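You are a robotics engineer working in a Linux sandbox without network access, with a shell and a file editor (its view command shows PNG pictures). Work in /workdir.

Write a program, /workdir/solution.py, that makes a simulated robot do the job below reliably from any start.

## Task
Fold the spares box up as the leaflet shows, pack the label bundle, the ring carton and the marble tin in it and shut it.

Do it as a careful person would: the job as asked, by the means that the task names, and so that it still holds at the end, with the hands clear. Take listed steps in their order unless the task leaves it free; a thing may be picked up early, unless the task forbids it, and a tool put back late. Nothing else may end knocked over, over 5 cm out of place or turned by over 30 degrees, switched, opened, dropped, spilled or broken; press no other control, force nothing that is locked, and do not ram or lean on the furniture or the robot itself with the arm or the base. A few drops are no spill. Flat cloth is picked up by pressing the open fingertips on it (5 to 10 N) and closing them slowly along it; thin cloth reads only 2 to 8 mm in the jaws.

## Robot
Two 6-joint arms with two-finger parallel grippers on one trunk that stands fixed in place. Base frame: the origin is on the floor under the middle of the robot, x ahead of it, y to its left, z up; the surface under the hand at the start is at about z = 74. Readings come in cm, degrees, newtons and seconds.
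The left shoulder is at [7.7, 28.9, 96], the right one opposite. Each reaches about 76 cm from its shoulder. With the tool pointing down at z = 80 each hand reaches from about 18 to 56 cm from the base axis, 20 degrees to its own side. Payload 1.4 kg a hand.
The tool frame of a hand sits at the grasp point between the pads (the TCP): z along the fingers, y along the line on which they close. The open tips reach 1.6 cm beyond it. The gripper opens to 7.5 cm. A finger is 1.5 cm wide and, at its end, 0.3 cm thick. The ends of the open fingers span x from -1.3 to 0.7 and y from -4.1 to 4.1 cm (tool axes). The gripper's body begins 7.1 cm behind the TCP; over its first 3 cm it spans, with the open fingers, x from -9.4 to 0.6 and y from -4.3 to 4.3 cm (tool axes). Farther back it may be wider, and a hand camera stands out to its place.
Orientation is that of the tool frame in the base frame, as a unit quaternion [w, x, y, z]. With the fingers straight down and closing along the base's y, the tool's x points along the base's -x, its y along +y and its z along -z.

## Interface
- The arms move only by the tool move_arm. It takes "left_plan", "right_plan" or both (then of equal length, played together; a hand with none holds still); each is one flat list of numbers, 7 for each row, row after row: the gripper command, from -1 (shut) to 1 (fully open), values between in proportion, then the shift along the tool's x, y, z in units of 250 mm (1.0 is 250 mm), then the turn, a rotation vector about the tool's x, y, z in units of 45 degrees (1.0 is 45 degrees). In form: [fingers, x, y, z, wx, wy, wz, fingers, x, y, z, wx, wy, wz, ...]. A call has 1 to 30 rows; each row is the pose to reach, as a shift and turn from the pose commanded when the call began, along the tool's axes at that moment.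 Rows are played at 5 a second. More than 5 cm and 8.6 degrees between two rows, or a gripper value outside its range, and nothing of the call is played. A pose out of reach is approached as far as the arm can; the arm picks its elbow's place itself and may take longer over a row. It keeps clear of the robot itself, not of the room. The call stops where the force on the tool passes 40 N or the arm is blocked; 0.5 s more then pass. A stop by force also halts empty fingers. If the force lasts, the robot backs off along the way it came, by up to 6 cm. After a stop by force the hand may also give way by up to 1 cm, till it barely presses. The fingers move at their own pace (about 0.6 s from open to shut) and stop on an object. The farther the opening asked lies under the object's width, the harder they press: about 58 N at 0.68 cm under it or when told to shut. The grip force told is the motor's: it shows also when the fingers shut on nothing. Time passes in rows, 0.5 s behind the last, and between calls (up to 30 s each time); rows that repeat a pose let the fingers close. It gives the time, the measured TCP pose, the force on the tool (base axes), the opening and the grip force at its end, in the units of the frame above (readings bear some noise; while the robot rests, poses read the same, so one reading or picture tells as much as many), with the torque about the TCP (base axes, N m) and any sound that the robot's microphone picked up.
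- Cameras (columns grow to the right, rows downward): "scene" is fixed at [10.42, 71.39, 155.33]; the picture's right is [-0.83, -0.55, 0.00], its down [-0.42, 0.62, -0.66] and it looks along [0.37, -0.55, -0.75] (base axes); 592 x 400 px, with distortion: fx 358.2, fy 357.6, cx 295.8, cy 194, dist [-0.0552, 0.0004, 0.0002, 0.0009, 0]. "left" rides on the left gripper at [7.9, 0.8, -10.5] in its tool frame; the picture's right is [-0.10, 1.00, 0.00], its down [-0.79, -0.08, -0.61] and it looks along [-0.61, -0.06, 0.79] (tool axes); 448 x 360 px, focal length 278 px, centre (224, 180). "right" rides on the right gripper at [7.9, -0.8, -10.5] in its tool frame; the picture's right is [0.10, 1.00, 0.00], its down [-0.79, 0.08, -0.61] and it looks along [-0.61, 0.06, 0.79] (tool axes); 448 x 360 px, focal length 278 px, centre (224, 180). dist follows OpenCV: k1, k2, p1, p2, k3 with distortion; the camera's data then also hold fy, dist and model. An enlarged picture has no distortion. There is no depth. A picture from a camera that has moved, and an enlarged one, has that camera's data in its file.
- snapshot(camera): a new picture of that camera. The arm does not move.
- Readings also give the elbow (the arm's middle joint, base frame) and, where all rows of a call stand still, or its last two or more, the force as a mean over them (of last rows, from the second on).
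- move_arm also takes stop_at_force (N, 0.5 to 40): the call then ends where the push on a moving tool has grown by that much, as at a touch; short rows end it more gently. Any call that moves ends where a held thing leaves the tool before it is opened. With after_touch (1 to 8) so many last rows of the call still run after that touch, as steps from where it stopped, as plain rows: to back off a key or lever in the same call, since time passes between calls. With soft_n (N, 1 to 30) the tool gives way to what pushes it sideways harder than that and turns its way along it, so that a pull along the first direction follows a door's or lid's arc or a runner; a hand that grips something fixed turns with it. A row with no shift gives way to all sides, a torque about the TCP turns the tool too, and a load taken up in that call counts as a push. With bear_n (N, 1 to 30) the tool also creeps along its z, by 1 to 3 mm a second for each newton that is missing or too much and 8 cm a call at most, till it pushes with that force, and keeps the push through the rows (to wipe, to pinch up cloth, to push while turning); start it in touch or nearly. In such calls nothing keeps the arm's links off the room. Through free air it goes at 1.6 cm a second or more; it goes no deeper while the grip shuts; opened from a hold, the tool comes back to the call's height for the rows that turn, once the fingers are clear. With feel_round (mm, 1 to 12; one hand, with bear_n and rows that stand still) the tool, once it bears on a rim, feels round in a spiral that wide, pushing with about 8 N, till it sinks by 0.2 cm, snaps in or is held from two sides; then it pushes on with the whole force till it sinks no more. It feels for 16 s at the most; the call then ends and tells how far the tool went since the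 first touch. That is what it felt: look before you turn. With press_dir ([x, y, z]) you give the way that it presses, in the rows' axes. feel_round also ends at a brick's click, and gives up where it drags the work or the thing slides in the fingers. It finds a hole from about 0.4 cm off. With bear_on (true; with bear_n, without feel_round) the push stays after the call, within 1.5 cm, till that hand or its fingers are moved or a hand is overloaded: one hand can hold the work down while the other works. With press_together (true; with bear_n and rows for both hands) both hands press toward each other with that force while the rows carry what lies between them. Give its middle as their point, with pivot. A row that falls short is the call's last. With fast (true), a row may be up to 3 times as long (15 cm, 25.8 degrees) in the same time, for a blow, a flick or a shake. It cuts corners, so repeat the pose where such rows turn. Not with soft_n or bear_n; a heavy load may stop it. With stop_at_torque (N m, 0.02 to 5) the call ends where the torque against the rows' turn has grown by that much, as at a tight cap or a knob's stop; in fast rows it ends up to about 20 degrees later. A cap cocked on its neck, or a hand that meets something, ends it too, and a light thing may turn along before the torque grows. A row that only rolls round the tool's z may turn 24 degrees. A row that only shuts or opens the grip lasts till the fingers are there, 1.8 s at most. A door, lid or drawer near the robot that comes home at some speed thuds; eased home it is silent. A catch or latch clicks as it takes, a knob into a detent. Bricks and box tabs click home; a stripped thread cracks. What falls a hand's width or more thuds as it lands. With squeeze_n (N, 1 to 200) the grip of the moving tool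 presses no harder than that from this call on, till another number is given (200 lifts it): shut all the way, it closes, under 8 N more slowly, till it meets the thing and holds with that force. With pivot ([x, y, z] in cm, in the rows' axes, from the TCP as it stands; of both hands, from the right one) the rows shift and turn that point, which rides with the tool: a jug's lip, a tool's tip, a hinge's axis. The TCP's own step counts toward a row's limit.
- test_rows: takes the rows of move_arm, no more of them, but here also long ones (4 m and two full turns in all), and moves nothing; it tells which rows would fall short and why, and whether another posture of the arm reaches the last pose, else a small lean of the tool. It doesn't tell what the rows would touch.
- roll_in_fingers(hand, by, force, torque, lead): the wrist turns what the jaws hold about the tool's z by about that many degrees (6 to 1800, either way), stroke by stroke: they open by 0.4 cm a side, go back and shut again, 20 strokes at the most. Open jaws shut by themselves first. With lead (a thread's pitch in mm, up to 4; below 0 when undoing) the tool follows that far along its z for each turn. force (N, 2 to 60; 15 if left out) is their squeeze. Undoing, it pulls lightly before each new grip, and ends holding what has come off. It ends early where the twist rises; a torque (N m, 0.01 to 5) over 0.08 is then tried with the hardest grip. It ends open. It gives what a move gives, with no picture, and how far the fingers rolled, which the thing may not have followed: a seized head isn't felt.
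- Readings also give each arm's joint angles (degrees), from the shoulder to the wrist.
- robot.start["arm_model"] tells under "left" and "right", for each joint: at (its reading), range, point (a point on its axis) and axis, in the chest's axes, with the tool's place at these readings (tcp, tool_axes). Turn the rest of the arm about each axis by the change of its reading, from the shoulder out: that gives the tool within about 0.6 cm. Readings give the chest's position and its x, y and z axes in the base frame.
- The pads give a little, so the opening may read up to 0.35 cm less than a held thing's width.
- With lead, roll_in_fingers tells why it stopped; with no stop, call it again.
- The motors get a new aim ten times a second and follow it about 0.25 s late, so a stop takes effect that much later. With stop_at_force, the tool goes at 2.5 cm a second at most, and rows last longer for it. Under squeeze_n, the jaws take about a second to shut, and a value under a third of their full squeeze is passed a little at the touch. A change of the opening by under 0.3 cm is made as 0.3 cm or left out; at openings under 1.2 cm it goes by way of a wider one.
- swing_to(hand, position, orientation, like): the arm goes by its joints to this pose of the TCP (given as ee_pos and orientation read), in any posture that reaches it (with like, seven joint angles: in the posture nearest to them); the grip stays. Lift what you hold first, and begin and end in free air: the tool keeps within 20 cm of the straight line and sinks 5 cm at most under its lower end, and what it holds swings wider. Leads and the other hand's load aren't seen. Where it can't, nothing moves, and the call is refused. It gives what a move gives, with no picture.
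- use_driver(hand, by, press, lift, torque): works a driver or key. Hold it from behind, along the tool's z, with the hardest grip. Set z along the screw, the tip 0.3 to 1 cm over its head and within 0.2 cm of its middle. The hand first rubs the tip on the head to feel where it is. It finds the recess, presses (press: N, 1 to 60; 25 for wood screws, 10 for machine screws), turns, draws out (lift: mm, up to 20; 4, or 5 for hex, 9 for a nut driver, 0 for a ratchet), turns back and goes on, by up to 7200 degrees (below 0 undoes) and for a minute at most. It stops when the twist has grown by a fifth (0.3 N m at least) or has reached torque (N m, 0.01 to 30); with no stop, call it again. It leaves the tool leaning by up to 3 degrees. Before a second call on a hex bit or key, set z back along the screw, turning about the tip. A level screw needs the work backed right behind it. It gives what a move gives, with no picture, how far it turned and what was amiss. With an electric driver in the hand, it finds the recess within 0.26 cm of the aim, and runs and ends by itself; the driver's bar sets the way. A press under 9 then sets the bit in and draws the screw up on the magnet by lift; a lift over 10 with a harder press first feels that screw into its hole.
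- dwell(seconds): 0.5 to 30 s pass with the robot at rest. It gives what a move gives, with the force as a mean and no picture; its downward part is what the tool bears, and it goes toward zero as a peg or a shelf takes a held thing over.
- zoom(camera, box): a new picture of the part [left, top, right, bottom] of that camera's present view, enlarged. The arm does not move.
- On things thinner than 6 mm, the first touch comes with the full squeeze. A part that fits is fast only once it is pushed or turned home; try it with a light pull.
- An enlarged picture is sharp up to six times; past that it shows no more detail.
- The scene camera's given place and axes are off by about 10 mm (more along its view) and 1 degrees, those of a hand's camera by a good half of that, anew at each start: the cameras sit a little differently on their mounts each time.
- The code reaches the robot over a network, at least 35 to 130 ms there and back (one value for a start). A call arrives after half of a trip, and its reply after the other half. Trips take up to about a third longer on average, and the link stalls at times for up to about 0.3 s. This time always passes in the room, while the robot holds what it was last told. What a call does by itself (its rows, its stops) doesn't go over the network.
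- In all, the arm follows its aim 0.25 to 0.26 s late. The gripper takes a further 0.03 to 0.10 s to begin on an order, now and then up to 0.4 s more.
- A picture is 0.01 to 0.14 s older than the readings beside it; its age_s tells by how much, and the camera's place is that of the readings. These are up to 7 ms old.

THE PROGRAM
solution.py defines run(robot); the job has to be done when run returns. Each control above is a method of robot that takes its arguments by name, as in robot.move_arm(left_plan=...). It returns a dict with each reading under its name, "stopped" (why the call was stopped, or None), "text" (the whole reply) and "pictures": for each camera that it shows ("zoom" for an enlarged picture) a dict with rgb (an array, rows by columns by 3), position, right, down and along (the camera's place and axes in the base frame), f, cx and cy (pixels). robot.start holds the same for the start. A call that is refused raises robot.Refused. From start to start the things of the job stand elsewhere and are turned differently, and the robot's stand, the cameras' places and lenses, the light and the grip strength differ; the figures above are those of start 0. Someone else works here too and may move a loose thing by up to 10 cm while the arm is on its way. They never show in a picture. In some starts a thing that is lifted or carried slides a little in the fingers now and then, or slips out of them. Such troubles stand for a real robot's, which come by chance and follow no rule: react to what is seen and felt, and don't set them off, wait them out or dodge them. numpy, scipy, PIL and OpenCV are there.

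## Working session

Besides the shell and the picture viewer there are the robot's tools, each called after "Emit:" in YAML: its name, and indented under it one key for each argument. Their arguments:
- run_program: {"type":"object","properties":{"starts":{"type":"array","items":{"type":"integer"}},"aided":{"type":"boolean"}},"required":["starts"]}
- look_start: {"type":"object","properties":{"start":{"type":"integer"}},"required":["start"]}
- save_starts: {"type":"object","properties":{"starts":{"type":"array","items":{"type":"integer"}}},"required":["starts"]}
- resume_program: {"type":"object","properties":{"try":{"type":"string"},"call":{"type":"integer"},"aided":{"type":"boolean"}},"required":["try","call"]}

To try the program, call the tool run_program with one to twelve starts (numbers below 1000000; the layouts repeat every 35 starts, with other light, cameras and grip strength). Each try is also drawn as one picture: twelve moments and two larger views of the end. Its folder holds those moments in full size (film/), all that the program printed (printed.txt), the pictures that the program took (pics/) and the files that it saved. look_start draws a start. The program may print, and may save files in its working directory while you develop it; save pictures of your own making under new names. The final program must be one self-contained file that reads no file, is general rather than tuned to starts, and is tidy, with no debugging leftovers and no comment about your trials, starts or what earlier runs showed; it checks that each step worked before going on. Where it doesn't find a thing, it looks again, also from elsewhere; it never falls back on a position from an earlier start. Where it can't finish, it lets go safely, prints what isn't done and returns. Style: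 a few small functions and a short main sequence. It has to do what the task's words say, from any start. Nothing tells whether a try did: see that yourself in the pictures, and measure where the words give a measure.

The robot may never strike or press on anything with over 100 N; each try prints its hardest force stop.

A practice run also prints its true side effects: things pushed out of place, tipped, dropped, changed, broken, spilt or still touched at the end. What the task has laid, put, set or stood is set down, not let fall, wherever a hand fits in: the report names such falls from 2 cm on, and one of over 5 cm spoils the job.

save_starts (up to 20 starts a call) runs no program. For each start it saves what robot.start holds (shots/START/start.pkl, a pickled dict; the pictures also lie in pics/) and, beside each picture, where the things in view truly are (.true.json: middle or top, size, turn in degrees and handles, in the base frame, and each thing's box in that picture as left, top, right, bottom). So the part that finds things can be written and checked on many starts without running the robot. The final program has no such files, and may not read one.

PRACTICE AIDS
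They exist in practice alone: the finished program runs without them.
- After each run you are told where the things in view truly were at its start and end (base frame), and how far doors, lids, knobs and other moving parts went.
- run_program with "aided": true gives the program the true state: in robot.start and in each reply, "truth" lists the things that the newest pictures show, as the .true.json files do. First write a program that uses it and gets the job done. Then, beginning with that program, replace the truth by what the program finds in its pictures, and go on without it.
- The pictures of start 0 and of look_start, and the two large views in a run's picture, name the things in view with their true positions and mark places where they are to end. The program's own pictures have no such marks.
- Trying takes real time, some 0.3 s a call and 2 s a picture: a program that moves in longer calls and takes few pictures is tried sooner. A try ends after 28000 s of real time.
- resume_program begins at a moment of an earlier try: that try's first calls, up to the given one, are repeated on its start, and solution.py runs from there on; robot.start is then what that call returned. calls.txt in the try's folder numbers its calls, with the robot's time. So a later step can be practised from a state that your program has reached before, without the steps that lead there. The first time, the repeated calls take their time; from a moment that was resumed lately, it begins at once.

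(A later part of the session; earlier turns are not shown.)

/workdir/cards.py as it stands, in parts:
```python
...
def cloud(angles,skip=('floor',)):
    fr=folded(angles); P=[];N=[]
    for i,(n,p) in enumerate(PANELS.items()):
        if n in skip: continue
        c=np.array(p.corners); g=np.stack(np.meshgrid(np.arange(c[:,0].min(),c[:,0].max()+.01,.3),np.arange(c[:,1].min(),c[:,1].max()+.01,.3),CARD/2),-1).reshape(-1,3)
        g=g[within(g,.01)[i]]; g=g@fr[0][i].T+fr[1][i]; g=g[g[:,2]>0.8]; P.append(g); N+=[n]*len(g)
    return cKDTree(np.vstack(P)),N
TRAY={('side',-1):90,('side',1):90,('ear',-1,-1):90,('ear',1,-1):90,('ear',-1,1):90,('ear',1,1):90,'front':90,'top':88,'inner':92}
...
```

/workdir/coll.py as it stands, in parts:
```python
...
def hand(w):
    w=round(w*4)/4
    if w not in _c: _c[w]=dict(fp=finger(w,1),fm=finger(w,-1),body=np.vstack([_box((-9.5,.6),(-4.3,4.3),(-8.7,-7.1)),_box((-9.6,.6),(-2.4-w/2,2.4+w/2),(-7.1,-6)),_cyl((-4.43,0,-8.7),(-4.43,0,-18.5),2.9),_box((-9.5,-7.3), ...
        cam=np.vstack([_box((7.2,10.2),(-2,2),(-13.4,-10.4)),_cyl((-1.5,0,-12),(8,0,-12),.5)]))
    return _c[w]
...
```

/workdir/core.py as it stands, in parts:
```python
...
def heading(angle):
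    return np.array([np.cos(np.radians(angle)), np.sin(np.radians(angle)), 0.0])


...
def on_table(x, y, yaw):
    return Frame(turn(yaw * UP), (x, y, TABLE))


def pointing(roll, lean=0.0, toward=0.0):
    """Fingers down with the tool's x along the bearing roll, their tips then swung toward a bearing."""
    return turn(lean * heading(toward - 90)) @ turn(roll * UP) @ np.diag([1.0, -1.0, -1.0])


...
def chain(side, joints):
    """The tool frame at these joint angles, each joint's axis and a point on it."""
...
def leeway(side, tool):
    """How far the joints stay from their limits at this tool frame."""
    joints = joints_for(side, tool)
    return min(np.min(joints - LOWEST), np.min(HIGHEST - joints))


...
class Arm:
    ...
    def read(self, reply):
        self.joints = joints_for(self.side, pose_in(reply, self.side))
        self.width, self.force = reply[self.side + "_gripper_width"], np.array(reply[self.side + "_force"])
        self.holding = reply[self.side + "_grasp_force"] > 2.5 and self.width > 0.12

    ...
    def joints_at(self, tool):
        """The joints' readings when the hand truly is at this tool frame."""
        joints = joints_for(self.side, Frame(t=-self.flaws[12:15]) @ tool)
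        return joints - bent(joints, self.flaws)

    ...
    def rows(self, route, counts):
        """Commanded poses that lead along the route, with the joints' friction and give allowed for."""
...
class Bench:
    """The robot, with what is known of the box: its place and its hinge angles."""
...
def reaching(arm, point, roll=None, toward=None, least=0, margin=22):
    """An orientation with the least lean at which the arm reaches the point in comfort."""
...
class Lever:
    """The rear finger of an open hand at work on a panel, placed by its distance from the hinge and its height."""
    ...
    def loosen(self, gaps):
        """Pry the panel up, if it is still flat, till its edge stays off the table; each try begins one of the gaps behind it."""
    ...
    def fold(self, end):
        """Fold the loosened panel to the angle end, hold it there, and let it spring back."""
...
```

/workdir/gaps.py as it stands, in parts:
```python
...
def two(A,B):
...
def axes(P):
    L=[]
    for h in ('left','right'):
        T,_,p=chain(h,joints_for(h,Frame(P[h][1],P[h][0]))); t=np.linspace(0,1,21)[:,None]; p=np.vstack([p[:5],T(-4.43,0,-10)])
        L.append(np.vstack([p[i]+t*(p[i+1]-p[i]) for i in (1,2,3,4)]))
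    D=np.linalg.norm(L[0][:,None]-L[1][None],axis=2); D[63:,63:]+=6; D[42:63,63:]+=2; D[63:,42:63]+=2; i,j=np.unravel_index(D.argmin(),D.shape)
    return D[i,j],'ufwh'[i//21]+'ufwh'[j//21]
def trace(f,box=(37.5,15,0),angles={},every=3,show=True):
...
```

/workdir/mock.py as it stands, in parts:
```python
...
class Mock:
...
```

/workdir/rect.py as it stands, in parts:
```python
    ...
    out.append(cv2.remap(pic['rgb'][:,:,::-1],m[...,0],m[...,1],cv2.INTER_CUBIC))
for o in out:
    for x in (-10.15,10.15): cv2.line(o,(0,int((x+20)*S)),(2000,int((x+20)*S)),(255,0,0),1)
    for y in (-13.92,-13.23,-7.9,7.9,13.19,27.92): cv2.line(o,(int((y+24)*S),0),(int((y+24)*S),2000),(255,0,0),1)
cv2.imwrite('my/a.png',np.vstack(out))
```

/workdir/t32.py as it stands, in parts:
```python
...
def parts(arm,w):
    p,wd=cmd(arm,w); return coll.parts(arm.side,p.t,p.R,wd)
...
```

```bash
cd /workdir && cat > t47.py <<'X'
from cards import *
np.set_printoptions(precision=1,suppress=True)
A={**TRAY,('wing',-1):90,('wing',1):17}
tree,N=cloud(A)
b=Bench(mock.Mock(17)); b.box=on_table(37.3,3.3,-4.3)
def pose(spot,roll,lean,toward,dy=0,dl=0):
    p=b.box(spot[0],spot[1]+dy,CARD); R=reaching(b.right,p,b.box.yaw+roll,b.box.yaw+toward,lean+dl); return way(p,R,0).tool
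for args in (((-3,16),290,31,76),((-4,17.5),350,15,65)):
  for dy,dl in ((0,0),(-1,0),(-1,6),(-2,10)):
    T=pose(*args,dy,dl); o=[]
    for k,v in coll.parts('right',T.t,T.R,0).items():
        v=b.box.inv(v); d,i=tree.query(v); j=d.argmin()
        if d[j]<4: o.append((k,round(d[j],1),N[i[j]],v[j]))
    print(args,dy,dl,'lean %.0f'%np.degrees(np.arccos(-T.R[2,2])),o)
X
python t47.py | sed 's/np.float64//g; s/array//g'
```

```text
((-3, 16), 290, 31, 76) 0 0 lean 31 [('fp', (3.2), ('wing', -1), ([-7.5, 17.8,  6.7])), ('body', (2.6), ('ear', -1, 1), ([-7.9,  9.8,  6.7]))]
((-3, 16), 290, 31, 76) -1 0 lean 31 [('fp', (2.6), ('ear', -1, 1), ([-5.9, 10.1,  5.8])), ('fm', (3.9), ('ear', -1, 1), ([-3.7, 10.7,  6.5])), ('body', (1.7), ('ear', -1, 1), ([-7.8,  9. ,  6.2]))]
((-3, 16), 290, 31, 76) -1 6 lean 37 [('fp', (2.0), ('ear', -1, 1), ([-6.1,  9.5,  5.2])), ('fm', (3.1), ('ear', -1, 1), ([-3.9, 10.1,  6. ])), ('body', (0.8), ('ear', -1, 1), ([-8. ,  8.1,  5.9]))]
((-3, 16), 290, 31, 76) -2 10 lean 41 [('fp', (0.7), ('ear', -1, 1), ([-6.1,  8.2,  4.8])), ('fm', (1.8), ('ear', -1, 1), ([-4. ,  8.7,  5.7])), ('body', (0.1), ('ear', -1, 1), ([-8.3,  7.6,  5.3])), ('cam', (3.7), 'inner', ([-3.2, -3.5,  5.3]))]
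((-4, 17.5), 350, 15, 65) 0 0 lean 15 [('fp', (0.5), ('wing', -1), ([-9.3, 17.4,  4.2])), ('fm', (0.4), ('wing', -1), ([-9.6, 18.9,  4.9])), ('body', (3.1), ('wing', -1), ([-10. ,  18.4,   7.7]))]
((-4, 17.5), 350, 15, 65) -1 0 lean 15 [('fp', (1.0), ('wing', -1), ([-9.3, 16.4,  4.2])), ('fm', (0.7), ('wing', -1), ([-9.6, 17.9,  4.9])), ('body', (3.4), ('wing', -1), ([-9.9, 18. ,  7.8]))]
((-4, 17.5), 350, 15, 65) -1 6 lean 21 [('fp', (0.9), ('wing', -1), ([-9.1, 16.1,  3.6])), ('fm', (0.7), ('wing', -1), ([-9.3, 17.4,  4.4])), ('body', (2.7), ('ear', -1, 1), ([-6. ,  9.7,  6.9]))]
((-4, 17.5), 350, 15, 65) -2 10 lean 25 [('fp', (1.2), ('wing', -1), ([-9.1, 14.9,  3.4])), ('fm', (1.1), ('wing', -1), ([-9. , 16. ,  3.9])), ('body', (1.3), ('ear', -1, 1), ([-6.2,  8.3,  6.4]))]
```

```bash
cd /workdir && cat t41.py; echo ------; cat t40.py | head -40
```

```text
from gaps import *
W=[((-9.9,13.7,0),(-9.3,27.2,4.6))]
def far(hold):
    def f(b):
        lever=Lever(b,b.left,('wing',1),-19.7,4.45,90,4.5,9); b.move(b.left,lever.at(-3,13,step=3,width=3))
        hold_down(b,b.right,*hold); far.gap=walls(b,b.right,W); lever.loosen().fold(174); let_go(b,b.left,b.right,height=11)
    return f
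for hold in (((-4,17.5),350,16,0,15,65,(3,1)),((-4,15.5),350,16,0,12,65,(3,1)),((-3,15.5),270,16,0,30,85,(3,1)),((-3,16),290,16,0,30,75,(3,1)),((-2,15.5),270,16,0,35,80,(3,1)),((-2,15.5),250,16,0,32,70,(3,1))):
    for T in ((37.2,3,0),(37.6,5.4,-2)): print(hold,T[1],brief(far(hold),T,{('wing',1):18}),'wall %.1f'%far.gap)
------
from gaps import *
import itertools
def near(hold,along,roll):
    def f(b):
        hold_down(b,b.right,*hold); L=Lever(b,b.left,('side',-1),along,5.3,roll,5.3,11.5)
        L.move(L.at(-4.5,7,step=9)); L.move(L.at(-5.3,0,11.5,-3,9)); L.move(L.at(-4.0,3.5,11,-2,9)); L.move(L.behind(100,7,9)); L.move(L.behind(159,7,9))
    return f
R=[]
C=list(itertools.product((6,8.5),(-6,-3),(235,270),(95,115),(30,),(3,4.5),(90,)))
for x,y,roll,tw,lean,along,r in C[int(sys.argv[1])::2]:
    o=trace(near(((x,y),roll,18,0,lean,tw,(-6,0)),along,r),(38,14.6,1),{},30,False)[-4:]
    a,h,ax,lim=min(r[1][0] for r in o),min(r[2][0] for r in o),min(r[4][0] for r in o),min(r[3] for r in o)
    R.append((min(a+1,h,ax-13.5,lim/3),(x,y,roll,tw,lean,along),'%.1f %.1f %.1f %.0f'%(a,h,ax,lim)))
for r in sorted(R)[::-1][:6]: print(*r[1:])
```

```bash
cd /workdir && cat > t48.py <<'X'
from cards import *
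import itertools
np.set_printoptions(precision=1,suppress=True)
A={**TRAY,('wing',-1):95,('wing',1):17}
tree,N=cloud(A)
Ts=((37.2,3,0),(37.6,5.4,-3),(36.2,3,3.5))
_plan=Arm.plan; b=Bench(mock.Mock(17)); out=[]
H={k:v[::2] for k,v in coll.hand(0).items()}; HP=np.vstack(list(H.values()))
for along in (-19.7,-21,-22):
  L={}
  for T in Ts:
    L[T]=[]
    def plan(a,rows):
        if a.side=='left': L[T]+= [r[0] for r in rows[::3]]
        return _plan(a,rows)
    Arm.plan=plan
    trace(lambda b:Lever(b,b.left,('wing',1),along,4.45,90,4.5,9).loosen((1.1,)).fold(174),T,{('wing',1):18},every=99,show=False)
    L[T]=L[T][5::3]
  Arm.plan=_plan
  for x,y,roll,lean,tow in itertools.product((-4,-2,0),(16,17.5,19),(250,270,290,310,330),(18,24,30),(60,75,90)):
    worst=[99,99,99]; poses=[]
    for T in Ts:
        b.box=on_table(*T); p=b.box(x,y,CARD); a=b.right; R=reaching(a,p,roll+T[2],tow+T[2],lean); ln=np.degrees(np.arccos(-R[2,2]))
        g=min(tree.query(b.box.inv(way(b.box(x+dx,y+dy,CARD),pointing(roll+T[2],ln+dl,tow+T[2]),0).tool(HP)),distance_upper_bound=5)[0].min() for dx,dy,dl in ((-.7,-1.5,8),(-.7,0,0)))
        worst[2]=min(worst[2],g)
        if g<1.6 or ln>lean+4: worst[0]=0; break
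        w=way(p,R,0,push=b.box.R@(3,1,-16)); a.goal=w; a.joints=a.joints_at(w.tool); a.command=w.tool; a.slack[:]=0
        c=a.rows([w],[1])[-1][0]; lim=min(leeway('right',c),a.joints[2]-22)
        worst[0]=min(worst[0],lim)
        if lim<8: break
        tool,ax,pts=chain('right',a.joints); give=abs(np.degrees(np.cross(ax,tool(0,0,TIP)-pts)@w.push/100/STIFFNESS)).max()
        worst[1]=min(worst[1],*[axes({'left':(q.t,q.R),'right':(c.t,c.R)})[0] for q in L[T]]); poses.append(c)
    if worst[0]>=8 and give<12.5: out.append((round(float(worst[1]),1),round(worst[0]),round(give),'wall %.1f'%worst[2],'along',along,x,y,roll,lean,tow,(poses,L)))
out.sort(key=lambda o:-o[0])
print(len(out))
for al in (-19.7,-21,-22):
  for o in [o for o in out if o[5]==al][:6]:
    g=[two(coll.parts('left',q.t,q.R,7.5),coll.parts('right',c.t,c.R,0)) for T,c in zip(Ts,o[-1][0]) for q in o[-1][1][T][::3]]
    print(*o[:-1],'arm %.1f hand %.1f'%(min(x[1][0] for x in g),min(x[0][0] for x in g)))
X
time python t48.py
```

```text
72
21.3 36 6 wall 1.7 along -19.7 -4 16 270 30 75 arm 1.7 hand 3.2
21.3 30 6 wall 1.7 along -19.7 0 16 310 30 90 arm -0.0 hand 3.5
21.2 30 6 wall 1.7 along -19.7 -2 16 270 30 75 arm 0.8 hand 2.5
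20.9 29 6 wall 1.8 along -19.7 -4 16 270 30 90 arm 0.7 hand 2.4
20.9 29 6 wall 1.8 along -19.7 0 19 330 30 90 arm 0.3 hand 4.5
20.8 31 6 wall 1.7 along -19.7 -2 17.5 270 30 60 arm -0.1 hand 1.1
22.3 30 6 wall 1.7 along -21 0 16 310 30 90 arm 0.0 hand 4.5
21.9 29 6 wall 1.8 along -21 0 19 330 30 90 arm 1.4 hand 5.4
21.8 30 6 wall 1.7 along -21 -2 16 270 30 75 arm 1.6 hand 3.6
21.7 36 6 wall 1.7 along -21 -4 16 270 30 75 arm 2.8 hand 4.3
21.5 29 6 wall 1.8 along -21 -4 16 270 30 90 arm 0.9 hand 3.5
21.4 25 6 wall 2.0 along -21 0 16 270 30 60 arm 1.1 hand 3.2
23.0 30 6 wall 1.7 along -22 0 16 310 30 90 arm 0.1 hand 5.4
22.7 29 6 wall 1.8 along -22 0 19 330 30 90 arm 1.6 hand 6.2
22.4 30 6 wall 1.7 along -22 -2 16 270 30 75 arm 1.6 hand 4.5
22.1 29 6 wall 1.8 along -22 -4 16 270 30 90 arm 0.9 hand 4.4
22.1 30 6 wall 2.4 along -22 -2 17.5 270 30 75 arm 1.4 hand 3.3
22.0 36 6 wall 1.7 along -22 -4 16 270 30 75 arm 3.6 hand 5.1
real	0m9.312s
user	0m9.389s
sys	0m0.064s
```

```bash
cd /workdir && python - <<'X'
s=open('t48.py').read()
s=s.replace("(-19.7,-21,-22):\n  L","(-19.7,-21):\n  L").replace("(-4,-2,0),(16,17.5,19),(250,270,290,310,330),(18,24,30),(60,75,90)","(-5,-4,-3,-2),(16,17,18),(250,260,270,280,290),(20,24,28,31),(68,76,84)").replace("if g<1.6 or","if (g<1.6 and (x,y,roll,lean,tow)!=(-3,16,290,31,76)) or")
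s=s[:s.index("for al in (-19.7")]+'''
R=[]
for o in out:
    if o[0]<17: continue
    g=[two(coll.parts('left',q.t,q.R,7.5),coll.parts('right',c.t,c.R,0)) for T,c in zip(Ts,o[-1][0]) for q in o[-1][1][T][::4]]
    R.append((min(x[1][0] for x in g),min(x[0][0] for x in g),float(o[3][5:]),o[:-1]))
for r in R:
    if r[3][6:]==(-3,16,290,31,76): print('now',r)
for al in (-19.7,-21):
  for r in sorted([r for r in R if r[3][5]==al],key=lambda r:-min(r[0]+1,r[1],1.3*r[2]))[:7]: print('arm %.1f hand %.1f'%r[:2],*r[3])
'''
open('t49.py','w').write(s)
X
time python t49.py | sed 's/np.float64//g'
```

```text
248
now ((5.028861457346575), (7.397514497825543), 0.4, (22.3, 40, 6, 'wall 0.4', 'along', -21, -3, 16, 290, 31, 76))
now ((4.063871579617749), (6.777154364448791), 0.4, (22.0, 40, 6, 'wall 0.4', 'along', -19.7, -3, 16, 290, 31, 76))
arm 2.8 hand 5.1 20.1 28 6 wall 2.5 along -19.7 -3 18 280 31 68
arm 2.1 hand 3.7 21.2 30 6 wall 2.3 along -19.7 -3 17 270 31 76
arm 2.0 hand 3.5 21.1 29 6 wall 2.4 along -19.7 -2 17 270 31 68
arm 1.9 hand 3.7 21.0 30 6 wall 2.3 along -19.7 -4 17 270 31 84
arm 1.9 hand 4.2 20.5 25 6 wall 2.5 along -19.7 -2 18 280 31 68
arm 1.9 hand 4.3 20.7 26 6 wall 2.4 along -19.7 -3 18 280 31 76
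arm 2.4 hand 4.8 19.7 25 6 wall 2.2 along -19.7 -3 17 280 28 68
arm 2.7 hand 4.6 20.8 25 6 wall 2.5 along -21 -2 18 280 31 68
arm 2.5 hand 5.0 20.4 28 6 wall 2.5 along -21 -3 18 280 28 68
arm 3.5 hand 5.5 20.4 28 6 wall 2.5 along -21 -3 18 280 31 68
arm 2.2 hand 3.8 21.1 23 6 wall 2.7 along -21 -3 18 270 31 76
arm 2.2 hand 3.6 21.8 31 6 wall 2.5 along -21 -2 18 270 31 68
arm 2.9 hand 4.4 21.5 29 6 wall 2.4 along -21 -2 17 270 31 68
arm 2.7 hand 4.8 21.1 26 6 wall 2.4 along -21 -4 18 280 31 84
real	0m21.789s
user	0m21.878s
sys	0m0.060s
```

```bash
cd /workdir && cat > t50.py <<'X'
from cards import *
np.set_printoptions(precision=1,suppress=True)
b=Bench(mock.Mock(17))
def chk(tag,arm,box,A,spot,roll,force,width=5,lean=0,toward=None,brace=(0,0)):
    tree,N=cloud(A); b.box=on_table(*box); arm=getattr(b,arm); o=[]
    p=b.box((*spot,CARD)[:3]); tw=roll+180 if toward is None else toward
    R=reaching(arm,p,roll+box[2],tw+box[2],lean); ln=np.degrees(np.arccos(-R[2,2]))
    for back,dl in ((0,0),(1.5,8)):
        T=way(p-back*heading(tw+box[2]),pointing(roll+box[2],ln+dl,tw+box[2]),width).tool; best=(9,)
        for k,v in coll.parts(arm.side,T.t,T.R,width).items():
            v=b.box.inv(v); d,i=tree.query(v); j=d.argmin()
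            if d[j]<best[0]: best=(round(float(d[j]),1),k,N[i[j]],v[j])
        o.append(best)
    print(tag,'lean %.0f'%ln,o)
L=(37.2,3,0); T=(37.5,14.6,1)
chk('near wing','right',L,{**TRAY},(1,19.5),190,15,0,38,80)
chk('far wing','right',L,{**TRAY,('wing',-1):90},(-3,18),280,16,0,31,68)
chk('flap','right',L,{**TRAY,('wing',-1):90,('wing',1):90},(-3,19.5),150,16,0,35,80)
chk('raise','right',L,{**TRAY,('wing',-1):90,('wing',1):90,'flap':55},(3,-1),270,16,0,28,90)
S={('side',-1):84,('side',1):84}; E={**S,**{('ear',s,e):88 for s in (-1,1) for e in (-1,1)}}
chk('far side','right',T,{('side',-1):84},(-4.5,1),275,18,0,30,50)
chk('back ear','right',T,S,(2,-16),180,10)
chk('front ear','left',T,{**S,('ear',-1,1):88,('ear',1,1):88},(-2,15),190,10)
chk('floor','left',T,E,(-2.5,1.5),230,16,0,25,285)
for s in (-1,1): chk('loosen','left',L,{**TRAY,**({('wing',-1):90} if s>0 else {})},(s*10.7+.3,22),180-90*s,16,0)
X
python t50.py | sed 's/array//g'
```

```text
near wing lean 38 [(2.3, 'cam', ('ear', -1, 1), ([-9.8,  9.2,  6.9])), (0.1, 'cam', ('side', -1), ([-10.2,   7.4,   4.7]))]
far wing lean 31 [(2.5, 'cam', ('ear', -1, 1), ([-5.7,  5.8,  6.9])), (2.6, 'body', ('ear', -1, 1), ([-9.9,  9.8,  6.5]))]
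flap lean 35 [(1.5, 'body', ('ear', 1, 1), ([3. , 8. , 4.4])), (0.2, 'body', ('ear', -1, 1), ([-4.6,  7.6,  4.6]))]
raise lean 28 [(2.4, 'fp', 'top', ([ 3. , -5.1,  6.7])), (0.2, 'fp', 'inner', ([ 3. , -7. ,  5.4]))]
far side lean 30 [(0.9, 'body', ('side', -1), ([-11.2,  -2.9,   6.1])), (0.0, 'fp', ('side', -1), ([-10.7,  -3.3,   5.4]))]
back ear lean 0 [(1.6, 'fp', ('ear', 1, -1), ([ 10. , -11.3,   6.7])), (3.8, 'fp', ('ear', 1, -1), ([  8.5, -11.2,   8.3]))]
front ear lean 0 [(4.0, 'fm', ('ear', 1, 1), ([ 4.3, 11.4,  6.3])), (2.6, 'fm', ('ear', -1, 1), ([-4.1, 10. ,  6.1]))]
floor lean 25 [(1.0, 'body', ('ear', -1, 1), ([-6.6,  7.5,  6.6])), (0.1, 'fp', ('ear', -1, 1), ([-5.2,  7.7,  4.5]))]
loosen lean 0 [(8.1, 'cam', ('side', -1), ([-10.4,  11.8,  12.3])), (5.5, 'cam', ('side', -1), ([-10.4,   8.7,  10.7]))]
loosen lean 0 [(5.3, 'fm', ('ear', 1, 1), ([ 8.6, 12.4,  7.5])), (8.2, 'fm', ('ear', 1, 1), ([ 8.6, 15. ,  8.7]))]
```

```bash
cd /workdir && sed -n '/CK fold_sides/,$p' runs/128_start2/log.txt | cut -c1-170 | grep -v "let_go\|come_in . .*w5.0 $" | head -75
```

```text
CK fold_sides 155
158 come_in l -5.1,11.2,1.5 e0.3,-0.0,-0.0 F-4,1,0 w3.7 lbe=51 ls=85
159 swing_ear l -4.4,8.0,1.5 e-0.2,-0.3,-0.0 F-3,1,0 w3.4 lbe=93 ls=81
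160 swing_ear l -7.8,3.9,1.2 e-0.5,-0.0,0.1 F-0,1,-0 w3.1 lbe=160 ls=72
wait 
162 swing_ear l -4.3,10.2,8.1 e0.3,0.2,0.1 F0,-1,-2 w3.4 lbe=89
166 survey m827 37.9,14.7,-0.3 e-+=89(+0)
169 come_in l 5.0,11.3,1.2 e-0.4,-0.1,-0.2 F4,1,-2 w3.7 rbe=47 rs=84
170 swing_ear l 4.0,8.0,1.3 e-0.3,-0.4,-0.1 F3,1,-1 w3.4 rbe=93 rs=83
171 swing_ear l 7.7,4.0,1.3 e0.4,-0.1,0.1 F0,0,-1 w3.1 rbe=167 rs=72
wait 
173 swing_ear l 4.5,10.1,8.0 e-0.1,-0.0,0.0 F0,-1,-2 w3.4 rbe=92
177 survey m805 37.9,14.7,-0.3 e++=92(+2)
179 come_in r -10.6,-11.9,3.6 e0.1,0.2,0.1 F-3,-4,1 w4.9 lfe=41 ls=92
180 swing_ear r -9.6,-8.8,3.7 e-0.0,0.9,0.2 F-2,-4,1 w7.2 lfe=87
181 swing_ear r -9.4,-5.4,3.2 e-0.3,-1.4,-0.3 F-1,-4,0 w2.5 [38.1,14.7 0] lfe=149 ls=90
wait 
183 swing_ear r -9.9,-11.5,8.0 e0.1,-0.0,-0.1 F-0,0,-2 w6.3 [38.0,14.7 0] lfe=64 ls=69
187 survey m824 38.1,14.5,-0.3 e--=64(-0)
189 come_in r -10.1,-11.2,3.7 e0.6,0.9,0.2 F-1,-4,1 w4.9 lfe=69
190 swing_ear r -9.4,-8.5,3.7 e0.1,1.3,0.2 F-2,-4,1 w7.2 lfe=82
191 swing_ear r -10.3,-6.8,4.0 e0.5,-3.4,0.5 F3,0,4 w6.3 [37.1,15.1 -5] lfe=85 ls=76
wait 
193 swing_ear r -10.4,-11.1,7.9 e-0.4,0.3,-0.2 F-1,1,-2 w6.4 lfe=82 ls=80
197 survey m701 37.3,15.1,-4.7 e--=82(-2)
198 slide l -0.6,23.9,-0.1 e-0.6,-0.1,-0.1 F-1,-1,7 w0.0 r -0.6,-12.4,-0.4 e-0.6,-0.4,-0.4 F-2,-2,7 w0.0 
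199 slide l -2.5,23.2,0.0 e-0.4,-0.2,0.1 F5,1,6 w0.0 r 1.3,-13.1,-0.5 e-0.1,-0.7,-0.1 F-7,-1,9 w0.0 [37.5,14.5 -1] 
200 slide l -2.5,23.2,8.0 e0.1,0.0,0.0 F-1,-1,-1 w0.0 r 1.3,-13.0,7.3 e0.0,0.0,-0.2 F1,1,-2 w0.0 
204 survey m691 37.5,14.6,-0.0
206 come_in r 9.9,-12.1,3.4 e-0.8,0.1,-0.4 F4,3,-1 w4.9 rfe=40 rs=92
207 swing_ear r 9.0,-8.8,4.1 e-0.5,0.8,0.1 F-5,-5,1 w7.0 rfe=87 rs=87
208 swing_ear r 9.4,-4.8,3.4 e0.2,-0.9,-0.3 F-5,-7,0 w2.2 rfe=154
wait 
210 swing_ear r 9.8,-11.2,8.3 e-0.2,0.1,-0.2 F-1,0,-2 w6.4 [37.5,14.5 0] rfe=72 rs=70
214 survey m801 37.7,14.4,-0.0 e+-=72(+1)
216 come_in r 9.7,-11.6,3.4 e-1.0,0.7,-0.5 F4,3,-0 w4.9 
217 swing_ear r 9.2,-8.5,4.2 e-0.3,1.1,0.2 F-5,-4,1 w7.2 rfe=91
218 swing_ear r 13.5,-3.5,6.7 e3.3,0.0,3.1 F-2,-5,6 w2.0 rfe=150 rs=56
wait rfe=152 rs=51
220 swing_ear r 9.8,-11.3,8.3 e-0.1,0.0,-0.1 F-0,1,-2 w6.4 rfe=69 rs=74
224 survey m726 37.7,14.4,-0.0 e+-=69(+1)
226 come_in r 9.6,-11.6,3.4 e-1.1,0.6,-0.4 F4,3,-1 w4.9 
227 swing_ear r 9.4,-8.4,4.1 e-0.1,1.2,0.1 F-4,-5,0 w7.2 rfe=93
228 swing_ear r 9.2,-5.4,-0.1 e-1.6,-2.0,-3.8 F-3,-3,3 w1.9 [37.4,14.5 -1] rfe=158 rs=92
wait 
230 swing_ear r 9.8,-11.2,8.1 e-0.2,0.1,-0.4 F-0,0,-2 w6.4 rfe=73 rs=76
234 survey m617 37.5,14.4,-0.0 e+-=73(+0)
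236 come_in r 9.6,-11.7,3.3 e-1.0,0.5,-0.6 F4,3,-0 w4.9 
237 swing_ear r 9.3,-8.4,4.2 e-0.2,1.2,0.2 F-4,-4,0 w7.2 rfe=92
238 swing_ear r 9.6,-5.2,0.7 e-1.2,-1.8,-3.0 F-4,-4,-1 w2.0 [37.2,14.5 -1] rfe=156 rs=90
wait [37.2,14.5 -1 T1] bw=1
240 swing_ear r 9.7,-11.3,7.9 e-0.3,0.1,-0.6 F1,-0,-2 w6.3 [37.2,14.5 -1] bw=-0 rfe=74 rs=77
244 survey m682 37.3,14.4,-1.0 e+-=74(+0)
246 come_in r 9.7,-11.6,3.5 e-1.0,0.6,-0.4 F4,4,-0 w4.9 
247 swing_ear r 9.3,-8.4,4.2 e-0.3,1.2,0.2 F-4,-4,1 w6.9 rfe=92
248 swing_ear r 10.5,-4.0,2.8 e-0.4,-0.6,-0.8 F-5,-5,-0 w1.9 rfe=164 rs=84
wait [37.2,14.5 -1 T1] bw=1 rs=82
250 swing_ear r 9.7,-11.3,8.1 e-0.2,0.1,-0.4 F-1,1,-2 w6.4 [37.2,14.5 -1] bw=-0 rfe=75 rs=77
254 survey m704 37.3,14.4,-1.0 e+-=76(+0)
run:5 steps:156 fold_ears:1628 crease:1577 achieve:1566 Stuck("couldn't fold the ear")
```

```bash
cd /workdir && for r in runs/12[68]_start*; do echo -n "${r#runs/}: "; sed -n '/CK fold_sides/,/CK fold_ears/p' $r/log.txt | grep survey | sed 's/.*survey m[0-9]* [-0-9.,]* //; s/ERR [-0-9.,]*//' | sed 's/([-+][0-9]*)//g' | tr '\n' '|' | cut -c1-230; echo; done
```

```text
126_start1: 159 survey m614 37.8,14.6,2.0|e-+=93|e++=91|e--=82|e+-=86|

126_start10: 
126_start11: e-+=96|e++=91|e--=81|e+-=88|

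126_start12: e-+=96|e++=89|e--=81|e+-=84|

126_start13: 
126_start14: e-+=93|e++=89|e--=78|e--=88|e+-=29|e+-=31|e+-=27|e+-=30|e+-=33|

126_start15: e-+=92|e++=91|e--=81|e+-=86|

126_start3: e-+=94|e++=91|198 survey m652 37.4,15.2,0.7|e--=79|e+-=85|

126_start5: e-+=89|e++=92|e--=81|e+-=87|

126_start7: e-+=96|e++=89|e--=82|e+-=84|

126_start8: e-+=92|e++=90|e--=79|e+-=86|

126_start9: 
128_start0: e-+=87|e-+=96|e++=94|e--=80|e--=75|e--=61|e--=72|e--=87|241 survey m787 37.6,14.8,-1.0|e+-=84|

128_start13: e-+=93|e++=91|170 survey m528 38.0,14.4,0.0|180 survey m676 38.0,14.4,1.0|e--=11|e--=80|e+-=66|e+-=92|

128_start14: e-+=93|e++=90|e--=81|e+-=68|e+-=95|

128_start16: e-+=92|e++=92|e--=82|e+-=88|

128_start17: e-+=88|e++=94|e--=83|e+-=72|e+-=87|

128_start18: e-+=91|e++=92|e--=65|e--=82|208 survey m763 37.5,14.8,-0.3|e+-=75|e+-=96|

128_start2: e-+=89|e++=92|e--=64|e--=82|204 survey m691 37.5,14.6,-0.0|e+-=72|e+-=69|e+-=73|e+-=74|e+-=76|

128_start4: e-+=92|e++=92|e--=80|e+-=71|e+-=32|e+-=93|

128_start6: e-+=93|e++=89|e--=69|e--=73|e--=90|e+-=75|e+-=74|e+-=97|

128_start7: e-+=95|e++=90|e--=17|e--=81|e+-=66|

128_start8: e-+=92|e++=90|e--=80|e+-=86|

128_start9: e-+=92|e++=91|e--=83|e+-=90|
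```

```bash
cd /workdir && sed -n '/CK fold_sides/,$p' runs/126_start14/log.txt | cut -c1-170 | grep -v "let_go\|come_in . .*w5.0 $" | sed -n '12,42p'; echo; sed -n '/CK fold_sides/,/CK fold_ears/p' runs/126_start8/log.txt | cut -c1-170 | grep -v "let_go\|come_in . .*w5.0 $" | sed -n '13,30p'; echo;  sed -n '/CK fold_sides/,/CK fold_ears/p' runs/128_start7/log.txt | cut -c1-170 | grep -v "let_go\|come_in . .*w5.0 $" | sed -n '13,45p'
```

```text
wait 
151 swing_ear l 4.6,10.1,8.0 e-0.0,0.0,0.0 F-0,-0,-2 w3.4 rbe=89
155 survey m800 38.2,14.6,3.0 e++=89(+0)
157 come_in r -9.8,-11.8,3.5 e0.5,0.4,0.0 F-4,-3,1 w4.1 lfe=41 ls=92
158 swing_ear r -8.7,-8.9,3.6 e0.2,0.8,0.1 F-3,-5,1 w5.8 lfe=80
159 swing_ear r -9.2,-5.7,3.3 e-0.1,-1.7,-0.2 F-3,-7,2 w2.6 [38.7,15.3 3] lfe=141 ls=89
wait 
161 swing_ear r -9.6,-11.3,7.9 e0.0,0.1,-0.2 F0,1,-1 w5.6 lfe=78 ls=84
165 survey m715 38.3,14.6,3.0 e--=78(-2)
167 come_in r -9.2,-11.1,3.9 e1.1,1.0,0.4 F-3,-3,0 w4.1 
168 swing_ear r -8.7,-8.5,3.7 e0.3,1.3,0.2 F-2,-3,1 w5.9 lfe=89
169 swing_ear r -9.7,-4.7,3.3 e-0.2,-1.0,-0.2 F-3,-5,1 w2.0 [38.9,15.4 3] lfe=157 ls=86
wait 
171 swing_ear r -9.6,-11.4,7.9 e-0.0,0.0,-0.1 F-0,-0,-1 w5.6 lfe=88 ls=82
175 survey m638 38.5,14.5,4.0 e--=88(+6)
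177 come_in r 9.4,-12.2,3.5 e-0.8,0.0,-0.4 F6,1,-0 w4.1 rfe=36 rs=92
178 swing_ear r 8.4,-8.8,4.1 e-0.5,0.6,0.1 F-6,-5,1 w5.9 rfe=83 rs=86
179 swing_ear r 10.5,-5.6,4.2 e1.3,-1.7,0.5 F-4,-6,2 w2.1 rfe=135 rs=64
wait rfe=142 rs=72
181 swing_ear r 9.3,-10.9,8.3 e-0.2,0.3,-0.3 F1,0,-2 w5.6 rfe=29 rs=66
185 survey m724 38.5,14.7,4.0 e+-=29(+0)
187 come_in r 9.0,-11.8,3.2 e-1.2,0.4,-0.6 F4,2,-0 w4.1 rfe=57 rs=77
188 swing_ear r 8.6,-8.5,4.2 e-0.3,0.9,0.2 F-6,-5,-0 w6.0 rfe=90 rs=72
189 swing_ear r 9.8,-4.5,3.8 e0.5,-0.7,0.1 F-5,-5,1 w2.1 rfe=145
wait 
191 swing_ear r 9.3,-10.9,8.4 e-0.2,0.3,-0.1 F-1,0,-2 w5.6 [38.8,15.3 3] rfe=31 rs=66
195 survey m656 38.5,14.5,3.0 e+-=31(+2)
197 come_in r 8.9,-12.0,3.2 e-1.4,0.2,-0.7 F5,2,-0 w4.2 rfe=49 rs=73
198 swing_ear r 8.4,-8.5,4.2 e-0.5,0.9,0.2 F-4,-5,1 w5.9 rfe=86 rs=70
199 swing_ear r 10.5,-5.7,4.3 e1.3,-1.8,0.6 F-5,-7,2 w2.1 rfe=134 rs=63
wait 

170 survey m828 38.3,15.5,-1.0 e++=90(-1)
172 come_in r -10.2,-11.6,3.6 e0.1,0.5,0.1 F-3,-4,1 w4.1 lfe=42 ls=92
173 swing_ear r -8.9,-8.9,3.8 e-0.0,0.8,0.3 F-2,-4,2 w5.8 lfe=85
174 swing_ear r -9.2,-6.0,3.6 e-0.2,-1.9,0.1 F-3,-6,3 w2.6 [38.5,15.1 -2] lfe=143
wait 
176 swing_ear r -9.7,-11.3,8.0 e-0.1,0.1,-0.0 F-1,0,-2 w5.5 lfe=79 ls=85
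180 survey m720 38.6,15.5,-1.0 e--=79(+1)
182 come_in r 9.7,-11.9,3.7 e-0.5,0.3,-0.2 F4,1,-0 w4.2 rfe=37 rs=92
183 swing_ear r 8.5,-8.6,4.2 e-0.4,0.8,0.2 F-5,-5,1 w6.0 rfe=86 rs=88
184 swing_ear r 9.6,-4.9,3.4 e0.4,-1.1,-0.3 F-4,-8,1 w2.1 rfe=156 rs=86
wait 
186 swing_ear r 9.6,-11.1,8.4 e0.1,0.1,-0.1 F-0,-1,-1 w5.7 rfe=86 rs=82
190 survey m670 38.5,15.5,-1.0 e+-=86(+1)
CK fold_ears 190

200 survey m629 38.2,14.6,-0.3 e++=90(+0)
202 come_in r -9.9,-11.3,4.6 e0.8,0.8,1.1 F-2,-4,5 w4.9 lfe=41 ls=92
203 swing_ear r -9.3,-8.6,3.7 e0.2,1.1,0.2 F-2,-5,1 w7.2 lfe=17 ls=85
204 swing_ear r -9.3,-4.6,3.3 e-0.3,-0.6,-0.2 F-3,-4,2 w2.5 [38.1,14.7 -2] ls=88
wait 
206 swing_ear r -10.1,-11.3,8.0 e-0.1,0.1,-0.1 F-1,2,-2 w6.3 ls=85
210 survey m676 38.2,14.4,-0.3 e--=17(+0)
212 come_in r -10.4,-11.9,3.5 e0.3,0.3,0.0 F-3,-3,1 w4.9 lfe=39 ls=90
213 swing_ear r -9.4,-9.1,3.8 e0.2,0.6,0.3 F-2,-5,1 w7.2 lfe=77 ls=92
214 swing_ear r -9.0,-5.3,3.5 e-0.0,-1.3,-0.0 F-2,-6,2 w2.5 [38.3,14.8 -1] lfe=146
wait 
216 swing_ear r -10.1,-11.3,8.1 e-0.1,0.1,0.1 F0,-0,-1 w6.3 lfe=81 ls=83
220 survey m646 38.4,14.6,-0.3 e--=81(+1)
222 come_in r 10.0,-12.1,3.5 e-0.6,0.2,-0.3 F5,1,0 w4.9 rfe=39 rs=92
223 swing_ear r 9.1,-8.9,4.2 e-0.4,0.6,0.2 F-5,-5,1 w7.0 rfe=82 rs=86
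224 swing_ear r 9.6,-5.0,3.5 e0.4,-1.1,-0.2 F-5,-6,1 w2.3 rfe=150 rs=87
wait 
226 swing_ear r 9.9,-11.1,8.4 e-0.0,0.2,-0.1 F-0,0,-1 w6.4 rfe=66 rs=74
230 survey m628 38.4,14.8,0.7 e+-=66(+16)
CK fold_ears 230
```

```bash
cd /workdir && for s in 4 14 9; do echo "== $s"; sed -n '/CK fold_front/,$p' runs/128_start$s/log.txt | cut -c1-150 | grep -v "let_go\|slide" | sed -n '3,26p'; done
```

```text
== 4
269 come_in l -12.9,11.4,-1.9 e-0.5,0.4,-0.4 F-0,-0,2 w0.0 
271 fold_lid_ l -11.2,22.9,13.0 e0.0,-0.1,-0.2 F2,1,0 w3.0 
273 come_in r -0.2,19.2,0.1 e-1.2,-0.3,-0.2 F2,-5,18 w0.0 [37.3,4.9 -1] 
274 come_in l -11.5,23.1,3.5 e-0.8,0.1,-0.4 F1,-1,1 w5.0 
275 meet_edge l -12.3,22.9,0.1 e-0.8,-0.1,-0.4 F0,-1,2 w7.5 
276 meet_edge l -10.0,23.3,0.5 e1.8,0.3,0.3 F-1,-1,-1 w7.5 
277 meet_edge l -9.8,23.2,-0.1 e0.2,0.2,-0.0 F-10,-0,1 w7.5 llw=-5
278 pry l -9.4,23.4,1.0 e0.2,0.4,-0.1 F-9,1,-5 w7.5 [37.3,5.1 -2] llw=9
279 pry l -0.7,23.8,5.3 e8.3,0.8,3.3 F1,0,-2 w7.5 llw=0
280 pry l -1.2,23.2,5.0 e0.2,0.2,-0.0 F-2,1,0 w7.5 
281 withdraw l -11.8,23.0,3.2 e-0.1,-0.0,-0.0 F2,-1,-0 w7.5 
282 meet_edge l -11.2,23.2,0.1 e-0.8,0.2,-0.4 F0,0,2 w7.5 
283 meet_edge l -9.7,23.2,0.3 e1.0,0.2,0.1 F-4,1,1 w7.5 
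284 meet_edge l -9.5,23.1,-0.1 e0.2,0.1,0.0 F-10,1,0 w7.5 llw=-3
285 pry l -9.3,23.1,1.1 e0.0,0.1,-0.1 F-9,2,-5 w7.5 [37.4,5.2 -2] llw=12
286 pry l -0.8,23.8,5.5 e8.1,0.8,3.4 F0,0,-2 w7.5 llw=-1
287 pry l -1.4,23.2,5.0 e0.1,0.2,-0.1 F-2,0,1 w7.5 
288 withdraw l -11.3,22.9,3.2 e-0.2,-0.1,-0.0 F2,-1,-0 w7.5 
289 meet_edge l -12.7,23.1,0.1 e-1.1,0.1,-0.4 F0,-0,3 w7.5 
290 meet_edge l -8.5,23.5,1.2 e3.7,0.5,1.0 F0,-0,-1 w7.5 
291 meet_edge l -1.9,24.1,2.1 e6.5,1.1,2.2 F-2,-0,1 w7.5 
292 pry l 6.4,23.6,6.1 e7.9,0.6,3.4 F0,0,-2 w7.5 
293 pry l 5.8,23.2,4.9 e0.1,0.2,-0.1 F-3,-0,0 w7.5 
294 withdraw l -11.1,23.0,3.1 e-0.2,-0.0,-0.0 F2,-1,-0 w7.5 
== 14
257 come_in l -12.9,11.4,-1.9 e-0.5,0.4,-0.4 F0,1,1 w0.0 
259 fold_lid_ l -10.9,23.1,13.3 e0.3,0.1,0.1 F2,0,1 w3.0 
261 come_in r -0.1,19.0,-0.1 e-1.1,-0.5,-0.4 F1,-5,17 w0.0 [38.1,6.2 0] 
262 come_in l -11.7,23.1,3.4 e-1.0,0.1,-0.4 F-0,-0,1 w5.0 
263 meet_edge l -12.4,22.9,0.3 e-0.9,-0.1,-0.3 F-0,-1,2 w7.5 
264 meet_edge l -8.1,23.6,1.4 e3.8,0.6,1.0 F-0,-0,-2 w7.5 
265 withdraw l -11.6,22.9,0.8 e0.0,-0.1,0.1 F-0,0,-1 w7.5 
266 fold l -4.3,23.5,5.1 e4.2,0.5,1.4 F-0,1,-1 w3.0 
267 fold l -4.3,23.3,4.5 e2.5,0.3,0.9 F-0,-1,3 w3.0 
268 fold l -5.7,22.9,2.3 e0.0,-0.1,-0.2 F-1,0,3 w2.7 
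269 fold l -5.9,22.8,0.6 e-0.5,-0.2,-0.4 F-0,1,2 w2.0 
270 fold l -5.5,23.0,0.9 e0.0,-0.0,-0.1 F-1,-0,-2 w2.0 
wait 
272 fold l -7.6,23.1,3.8 e0.5,0.1,0.0 F-1,1,-2 w3.0 
277 survey m608 37.6,5.3,0.0 w-=0(+4)
278 fold_lid_ l -11.6,23.1,13.1 e-0.4,0.1,-0.1 F1,2,2 w3.0 
280 come_in r -0.2,19.1,-0.1 e-1.2,-0.4,-0.4 F1,-4,17 w0.0 [38.1,6.4 0] 
281 come_in l -11.5,22.9,3.8 e-0.8,-0.1,-0.1 F-0,-0,2 w5.0 
282 meet_edge l -12.3,22.9,0.1 e-0.8,-0.1,-0.4 F0,-0,2 w7.5 
283 meet_edge l -9.8,23.3,0.5 e2.0,0.3,0.3 F-2,0,-1 w7.5 
284 meet_edge l -9.6,23.3,-0.1 e0.2,0.3,-0.0 F-8,2,2 w7.5 llw=-4
285 pry l -0.9,23.7,4.7 e8.5,0.7,3.5 F0,2,-1 w7.5 [38.3,6.5 -1] llw=1
286 pry l -1.5,23.1,5.0 e0.2,0.1,-0.1 F-3,0,0 w7.5 
287 withdraw l -11.7,22.8,3.1 e-0.1,-0.2,-0.1 F2,-1,-0 w7.5 
== 9
275 come_in l -12.9,11.3,-1.9 e-0.5,0.3,-0.4 F-0,1,1 w0.0 
277 fold_lid_ l -11.2,22.9,13.4 e-0.0,-0.1,0.2 F0,-1,1 w3.0 
279 come_in r 0.1,19.4,0.3 e-0.9,-0.1,-0.0 F1,-7,16 w0.0 [38.9,6.4 0] 
280 come_in l -11.7,22.8,3.6 e-1.0,-0.2,-0.2 F-0,-0,2 w5.0 
281 meet_edge l -12.5,22.8,0.2 e-1.0,-0.2,-0.3 F-0,-0,3 w7.5 
282 meet_edge l -10.3,23.2,0.7 e1.8,0.2,0.4 F-1,-1,-1 w7.5 
283 meet_edge l -10.0,23.2,-0.1 e0.2,0.2,-0.1 F-11,2,3 w7.5 llw=-5
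284 pry l -1.6,23.7,4.6 e8.3,0.7,3.4 F2,1,-2 w7.5 [39.3,6.6 0] llw=1
285 pry l -2.2,23.1,4.9 e0.1,0.1,-0.1 F-1,1,1 w7.5 
286 withdraw l -11.9,22.8,3.0 e-0.3,-0.2,-0.1 F3,-1,-0 w7.5 
287 meet_edge l -11.8,22.7,0.2 e-1.0,-0.3,-0.3 F1,0,2 w7.5 
288 meet_edge l -9.6,23.1,0.7 e1.8,0.1,0.4 F-1,-0,-1 w7.5 
289 meet_edge l -9.4,23.1,-0.0 e0.1,0.1,-0.0 F-10,1,1 w7.5 llw=-4
290 pry l -1.1,23.7,4.9 e8.1,0.7,3.6 F0,1,-1 w7.5 [39.6,6.7 -1] llw=0
291 pry l -1.7,23.1,4.9 e0.1,0.1,-0.1 F-3,-0,1 w7.5 
292 withdraw l -11.9,22.8,3.1 e-0.4,-0.2,-0.1 F3,-1,-1 w7.5 
293 meet_edge l -12.6,22.7,0.2 e-1.0,-0.3,-0.3 F0,-1,1 w7.5 
294 meet_edge l -8.4,23.4,1.2 e3.7,0.4,0.9 F1,-1,-1 w7.5 
295 meet_edge l -1.9,23.8,2.2 e6.4,0.8,2.2 F-2,1,1 w7.5 
296 pry l 6.2,23.7,6.1 e7.7,0.7,3.4 F-0,1,-2 w7.5 
297 pry l 5.7,23.2,4.9 e0.1,0.2,-0.2 F-4,-1,-1 w7.5 
298 withdraw l -11.2,22.8,2.9 e-0.3,-0.2,-0.2 F3,-0,-1 w7.5 
299 withdraw l -9.4,22.9,1.9 e-0.0,-0.1,-0.1 F-2,1,0 w7.5 
300 fold l -2.0,23.5,5.2 e4.2,0.5,1.5 F1,1,-1 w3.0 
```

```bash
cd /workdir && for s in 4 14 9 6 13 0; do echo "== $s"; sed -n '/CK set_up/,$p' runs/128_start$s/log.txt | cut -c1-150 | grep  "meet_edge\|pry" | sed -n '1,6p'; done; for r in runs/12[0-8]_start*; do grep -A6 "come_in l -12.[0-9],11.[0-9],-1.[4-9]" $r/log.txt >/dev/null && echo -n "${r#runs/} "; done
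```

```text
== 4
89 meet_edge l -13.2,-2.0,0.1 e-0.4,0.3,-0.4 F1,1,1 w7.5 
90 meet_edge l -11.5,-2.8,0.2 e1.3,-0.5,0.1 F-6,2,1 w7.5 
91 meet_edge l -11.2,-2.4,-0.3 e0.2,-0.1,-0.1 F-10,2,1 w7.5 [38.3,14.6 1] ls=-4
92 pry l -10.8,-1.6,1.1 e0.2,0.7,-0.2 F-10,1,-4 w7.5 [38.7,14.9 -1] ls=10
93 pry l -10.5,-1.3,1.8 e-0.2,1.0,-0.4 F-9,1,-4 w7.5 [38.8,15.1 -2] ls=19
94 pry l -9.9,-1.2,3.0 e-0.3,1.1,-0.2 F-10,2,-1 w7.5 ls=34
== 14
87 meet_edge l -13.2,-2.0,0.1 e-0.4,0.3,-0.4 F0,0,1 w7.5 
88 meet_edge l -11.3,-2.8,0.4 e1.5,-0.5,0.3 F-5,1,2 w7.5 
89 meet_edge l -10.9,-2.2,-0.3 e0.3,0.1,-0.1 F-10,2,1 w7.5 [39.5,15.6 1] ls=-4
90 pry l -10.6,-1.7,1.2 e0.1,0.6,-0.0 F-9,0,-5 w7.5 [39.7,15.9 -1] ls=12
91 pry l -10.2,-1.2,1.8 e-0.1,1.1,-0.4 F-10,1,-4 w7.5 [39.9,16.0 -2] ls=19
92 pry l -9.7,-1.1,3.0 e-0.4,1.2,-0.3 F-9,1,-1 w7.5 [39.9,16.1 -2] ls=33
== 9
120 meet_edge l -13.4,-1.7,-0.0 e-0.5,0.6,-0.5 F1,-1,1 w7.5 
121 meet_edge l -11.6,-2.6,0.2 e1.2,-0.3,0.2 F-5,2,1 w7.5 
122 meet_edge l -11.4,-2.4,-0.3 e0.2,-0.1,-0.0 F-11,2,3 w7.5 [39.2,16.0 0] ls=-4
123 pry l -11.0,-1.7,1.1 e0.1,0.6,-0.2 F-9,1,-4 w7.5 [39.5,16.3 -2] ls=10
124 pry l -10.7,-1.3,1.8 e-0.2,1.0,-0.5 F-9,1,-5 w7.5 [39.6,16.5 -3] ls=18
125 pry l -10.1,-1.3,3.0 e-0.3,1.0,-0.3 F-9,2,-2 w7.5 [39.7,16.5 -3] ls=34
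== 6
87 meet_edge l -13.3,-2.0,0.0 e-0.4,0.3,-0.5 F0,-0,2 w7.5 
88 meet_edge l -11.5,-2.6,0.1 e1.3,-0.3,0.0 F-6,2,2 w7.5 [38.2,14.1 4] 
89 meet_edge l -11.2,-2.5,-0.3 e0.2,-0.2,-0.0 F-10,2,3 w7.5 [38.3,14.1 3] 
90 pry l -10.8,-1.6,1.1 e0.2,0.7,-0.2 F-10,1,-5 w7.5 [38.6,14.5 1] ls=14
91 pry l -10.4,-1.3,2.0 e-0.1,1.0,-0.3 F-10,1,-4 w7.5 [38.7,14.6 0] ls=25
92 pry l -9.7,-1.2,3.1 e-0.2,1.1,-0.1 F-10,2,-0 w7.5 ls=40
== 13
93 meet_edge l -12.6,-2.0,0.3 e0.3,0.3,-0.3 F1,-2,7 w7.5 
94 meet_edge l -11.5,-2.3,0.4 e0.6,-0.0,0.1 F-7,3,4 w7.5 
95 meet_edge l -11.4,-2.4,0.3 e0.1,-0.1,0.3 F-12,3,7 w7.5 
96 pry l -11.0,-1.7,1.7 e0.2,0.6,-0.2 F-9,1,-5 w7.5 [36.8,14.3 -2] ls=14
97 pry l -10.6,-1.4,2.6 e-0.1,0.9,-0.2 F-9,3,-3 w7.5 [36.9,14.4 -3] ls=26
98 pry l -9.9,-1.3,3.7 e-0.1,1.0,-0.1 F-10,3,-1 w7.5 ls=41
== 0
106 meet_edge l -13.3,-1.9,-0.0 e-0.4,0.4,-0.5 F1,0,2 w7.5 
107 meet_edge l -11.9,-2.5,-0.1 e0.9,-0.2,-0.1 F-6,2,1 w7.5 [38.5,14.1 5] 
108 meet_edge l -11.7,-2.3,-0.4 e0.2,-0.0,-0.1 F-11,1,5 w7.5 [38.5,14.1 4] 
109 pry l -11.3,-1.6,0.9 e0.2,0.7,-0.3 F-9,1,-4 w7.5 [38.9,14.4 2] ls=12
110 pry l -10.8,-1.2,1.8 e-0.1,1.1,-0.4 F-11,2,-4 w7.5 [39.0,14.6 1] ls=23
111 pry l -10.1,-1.2,3.1 e-0.1,1.1,-0.1 F-9,2,-0 w7.5 ls=40
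128_start14 128_start4 128_start9 
```

```bash
cd /workdir && for r in $(ls -d runs/*_start* | sort -t/ -k2 -n | tail -150); do if [ -f $r/log.txt ] && grep -q "come_in l -1[23].[0-9],1[01].[0-9],-[12].[0-9]" $r/log.txt; then echo -n "${r#runs/} "; fi; done; echo; r=$(for r in $(ls -d runs/*_start* | sort -t/ -k2 -n | grep -v "/128_"); do [ -f $r/log.txt ] && grep -q "come_in l -1[23].[0-9],1[01].[0-9],-[12].[0-9]" $r/log.txt && echo $r; done | tail -2); for q in $r; do echo == $q; grep -A22 "come_in l -1[23].[0-9],1[01].[0-9],-[12].[0-9]" $q/log.txt | cut -c1-130 | head -20; done; diff <(sed -n '/def meet_edge/,/def pry/p' tmp/parts_126/5_fold.py) <(sed -n '/def meet_edge/,/def pry/p' parts/5_fold.py)
```

```text
128_start14 128_start18 128_start4 128_start6 128_start9 
2c2
<         """Set the fingertip on the table, or below the panel if that overhangs, and bring its pad hard against the edge."""
---
>         """Set the fingertip down, below the panel if that overhangs, and push its pad against the edge; tells whether that resists."""
11a12,13
>         if u > 1.6 - length:
>             return False
12a15
>         return True
14c17
<     def pry(self, gap):
---
>     def pry(self):
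```

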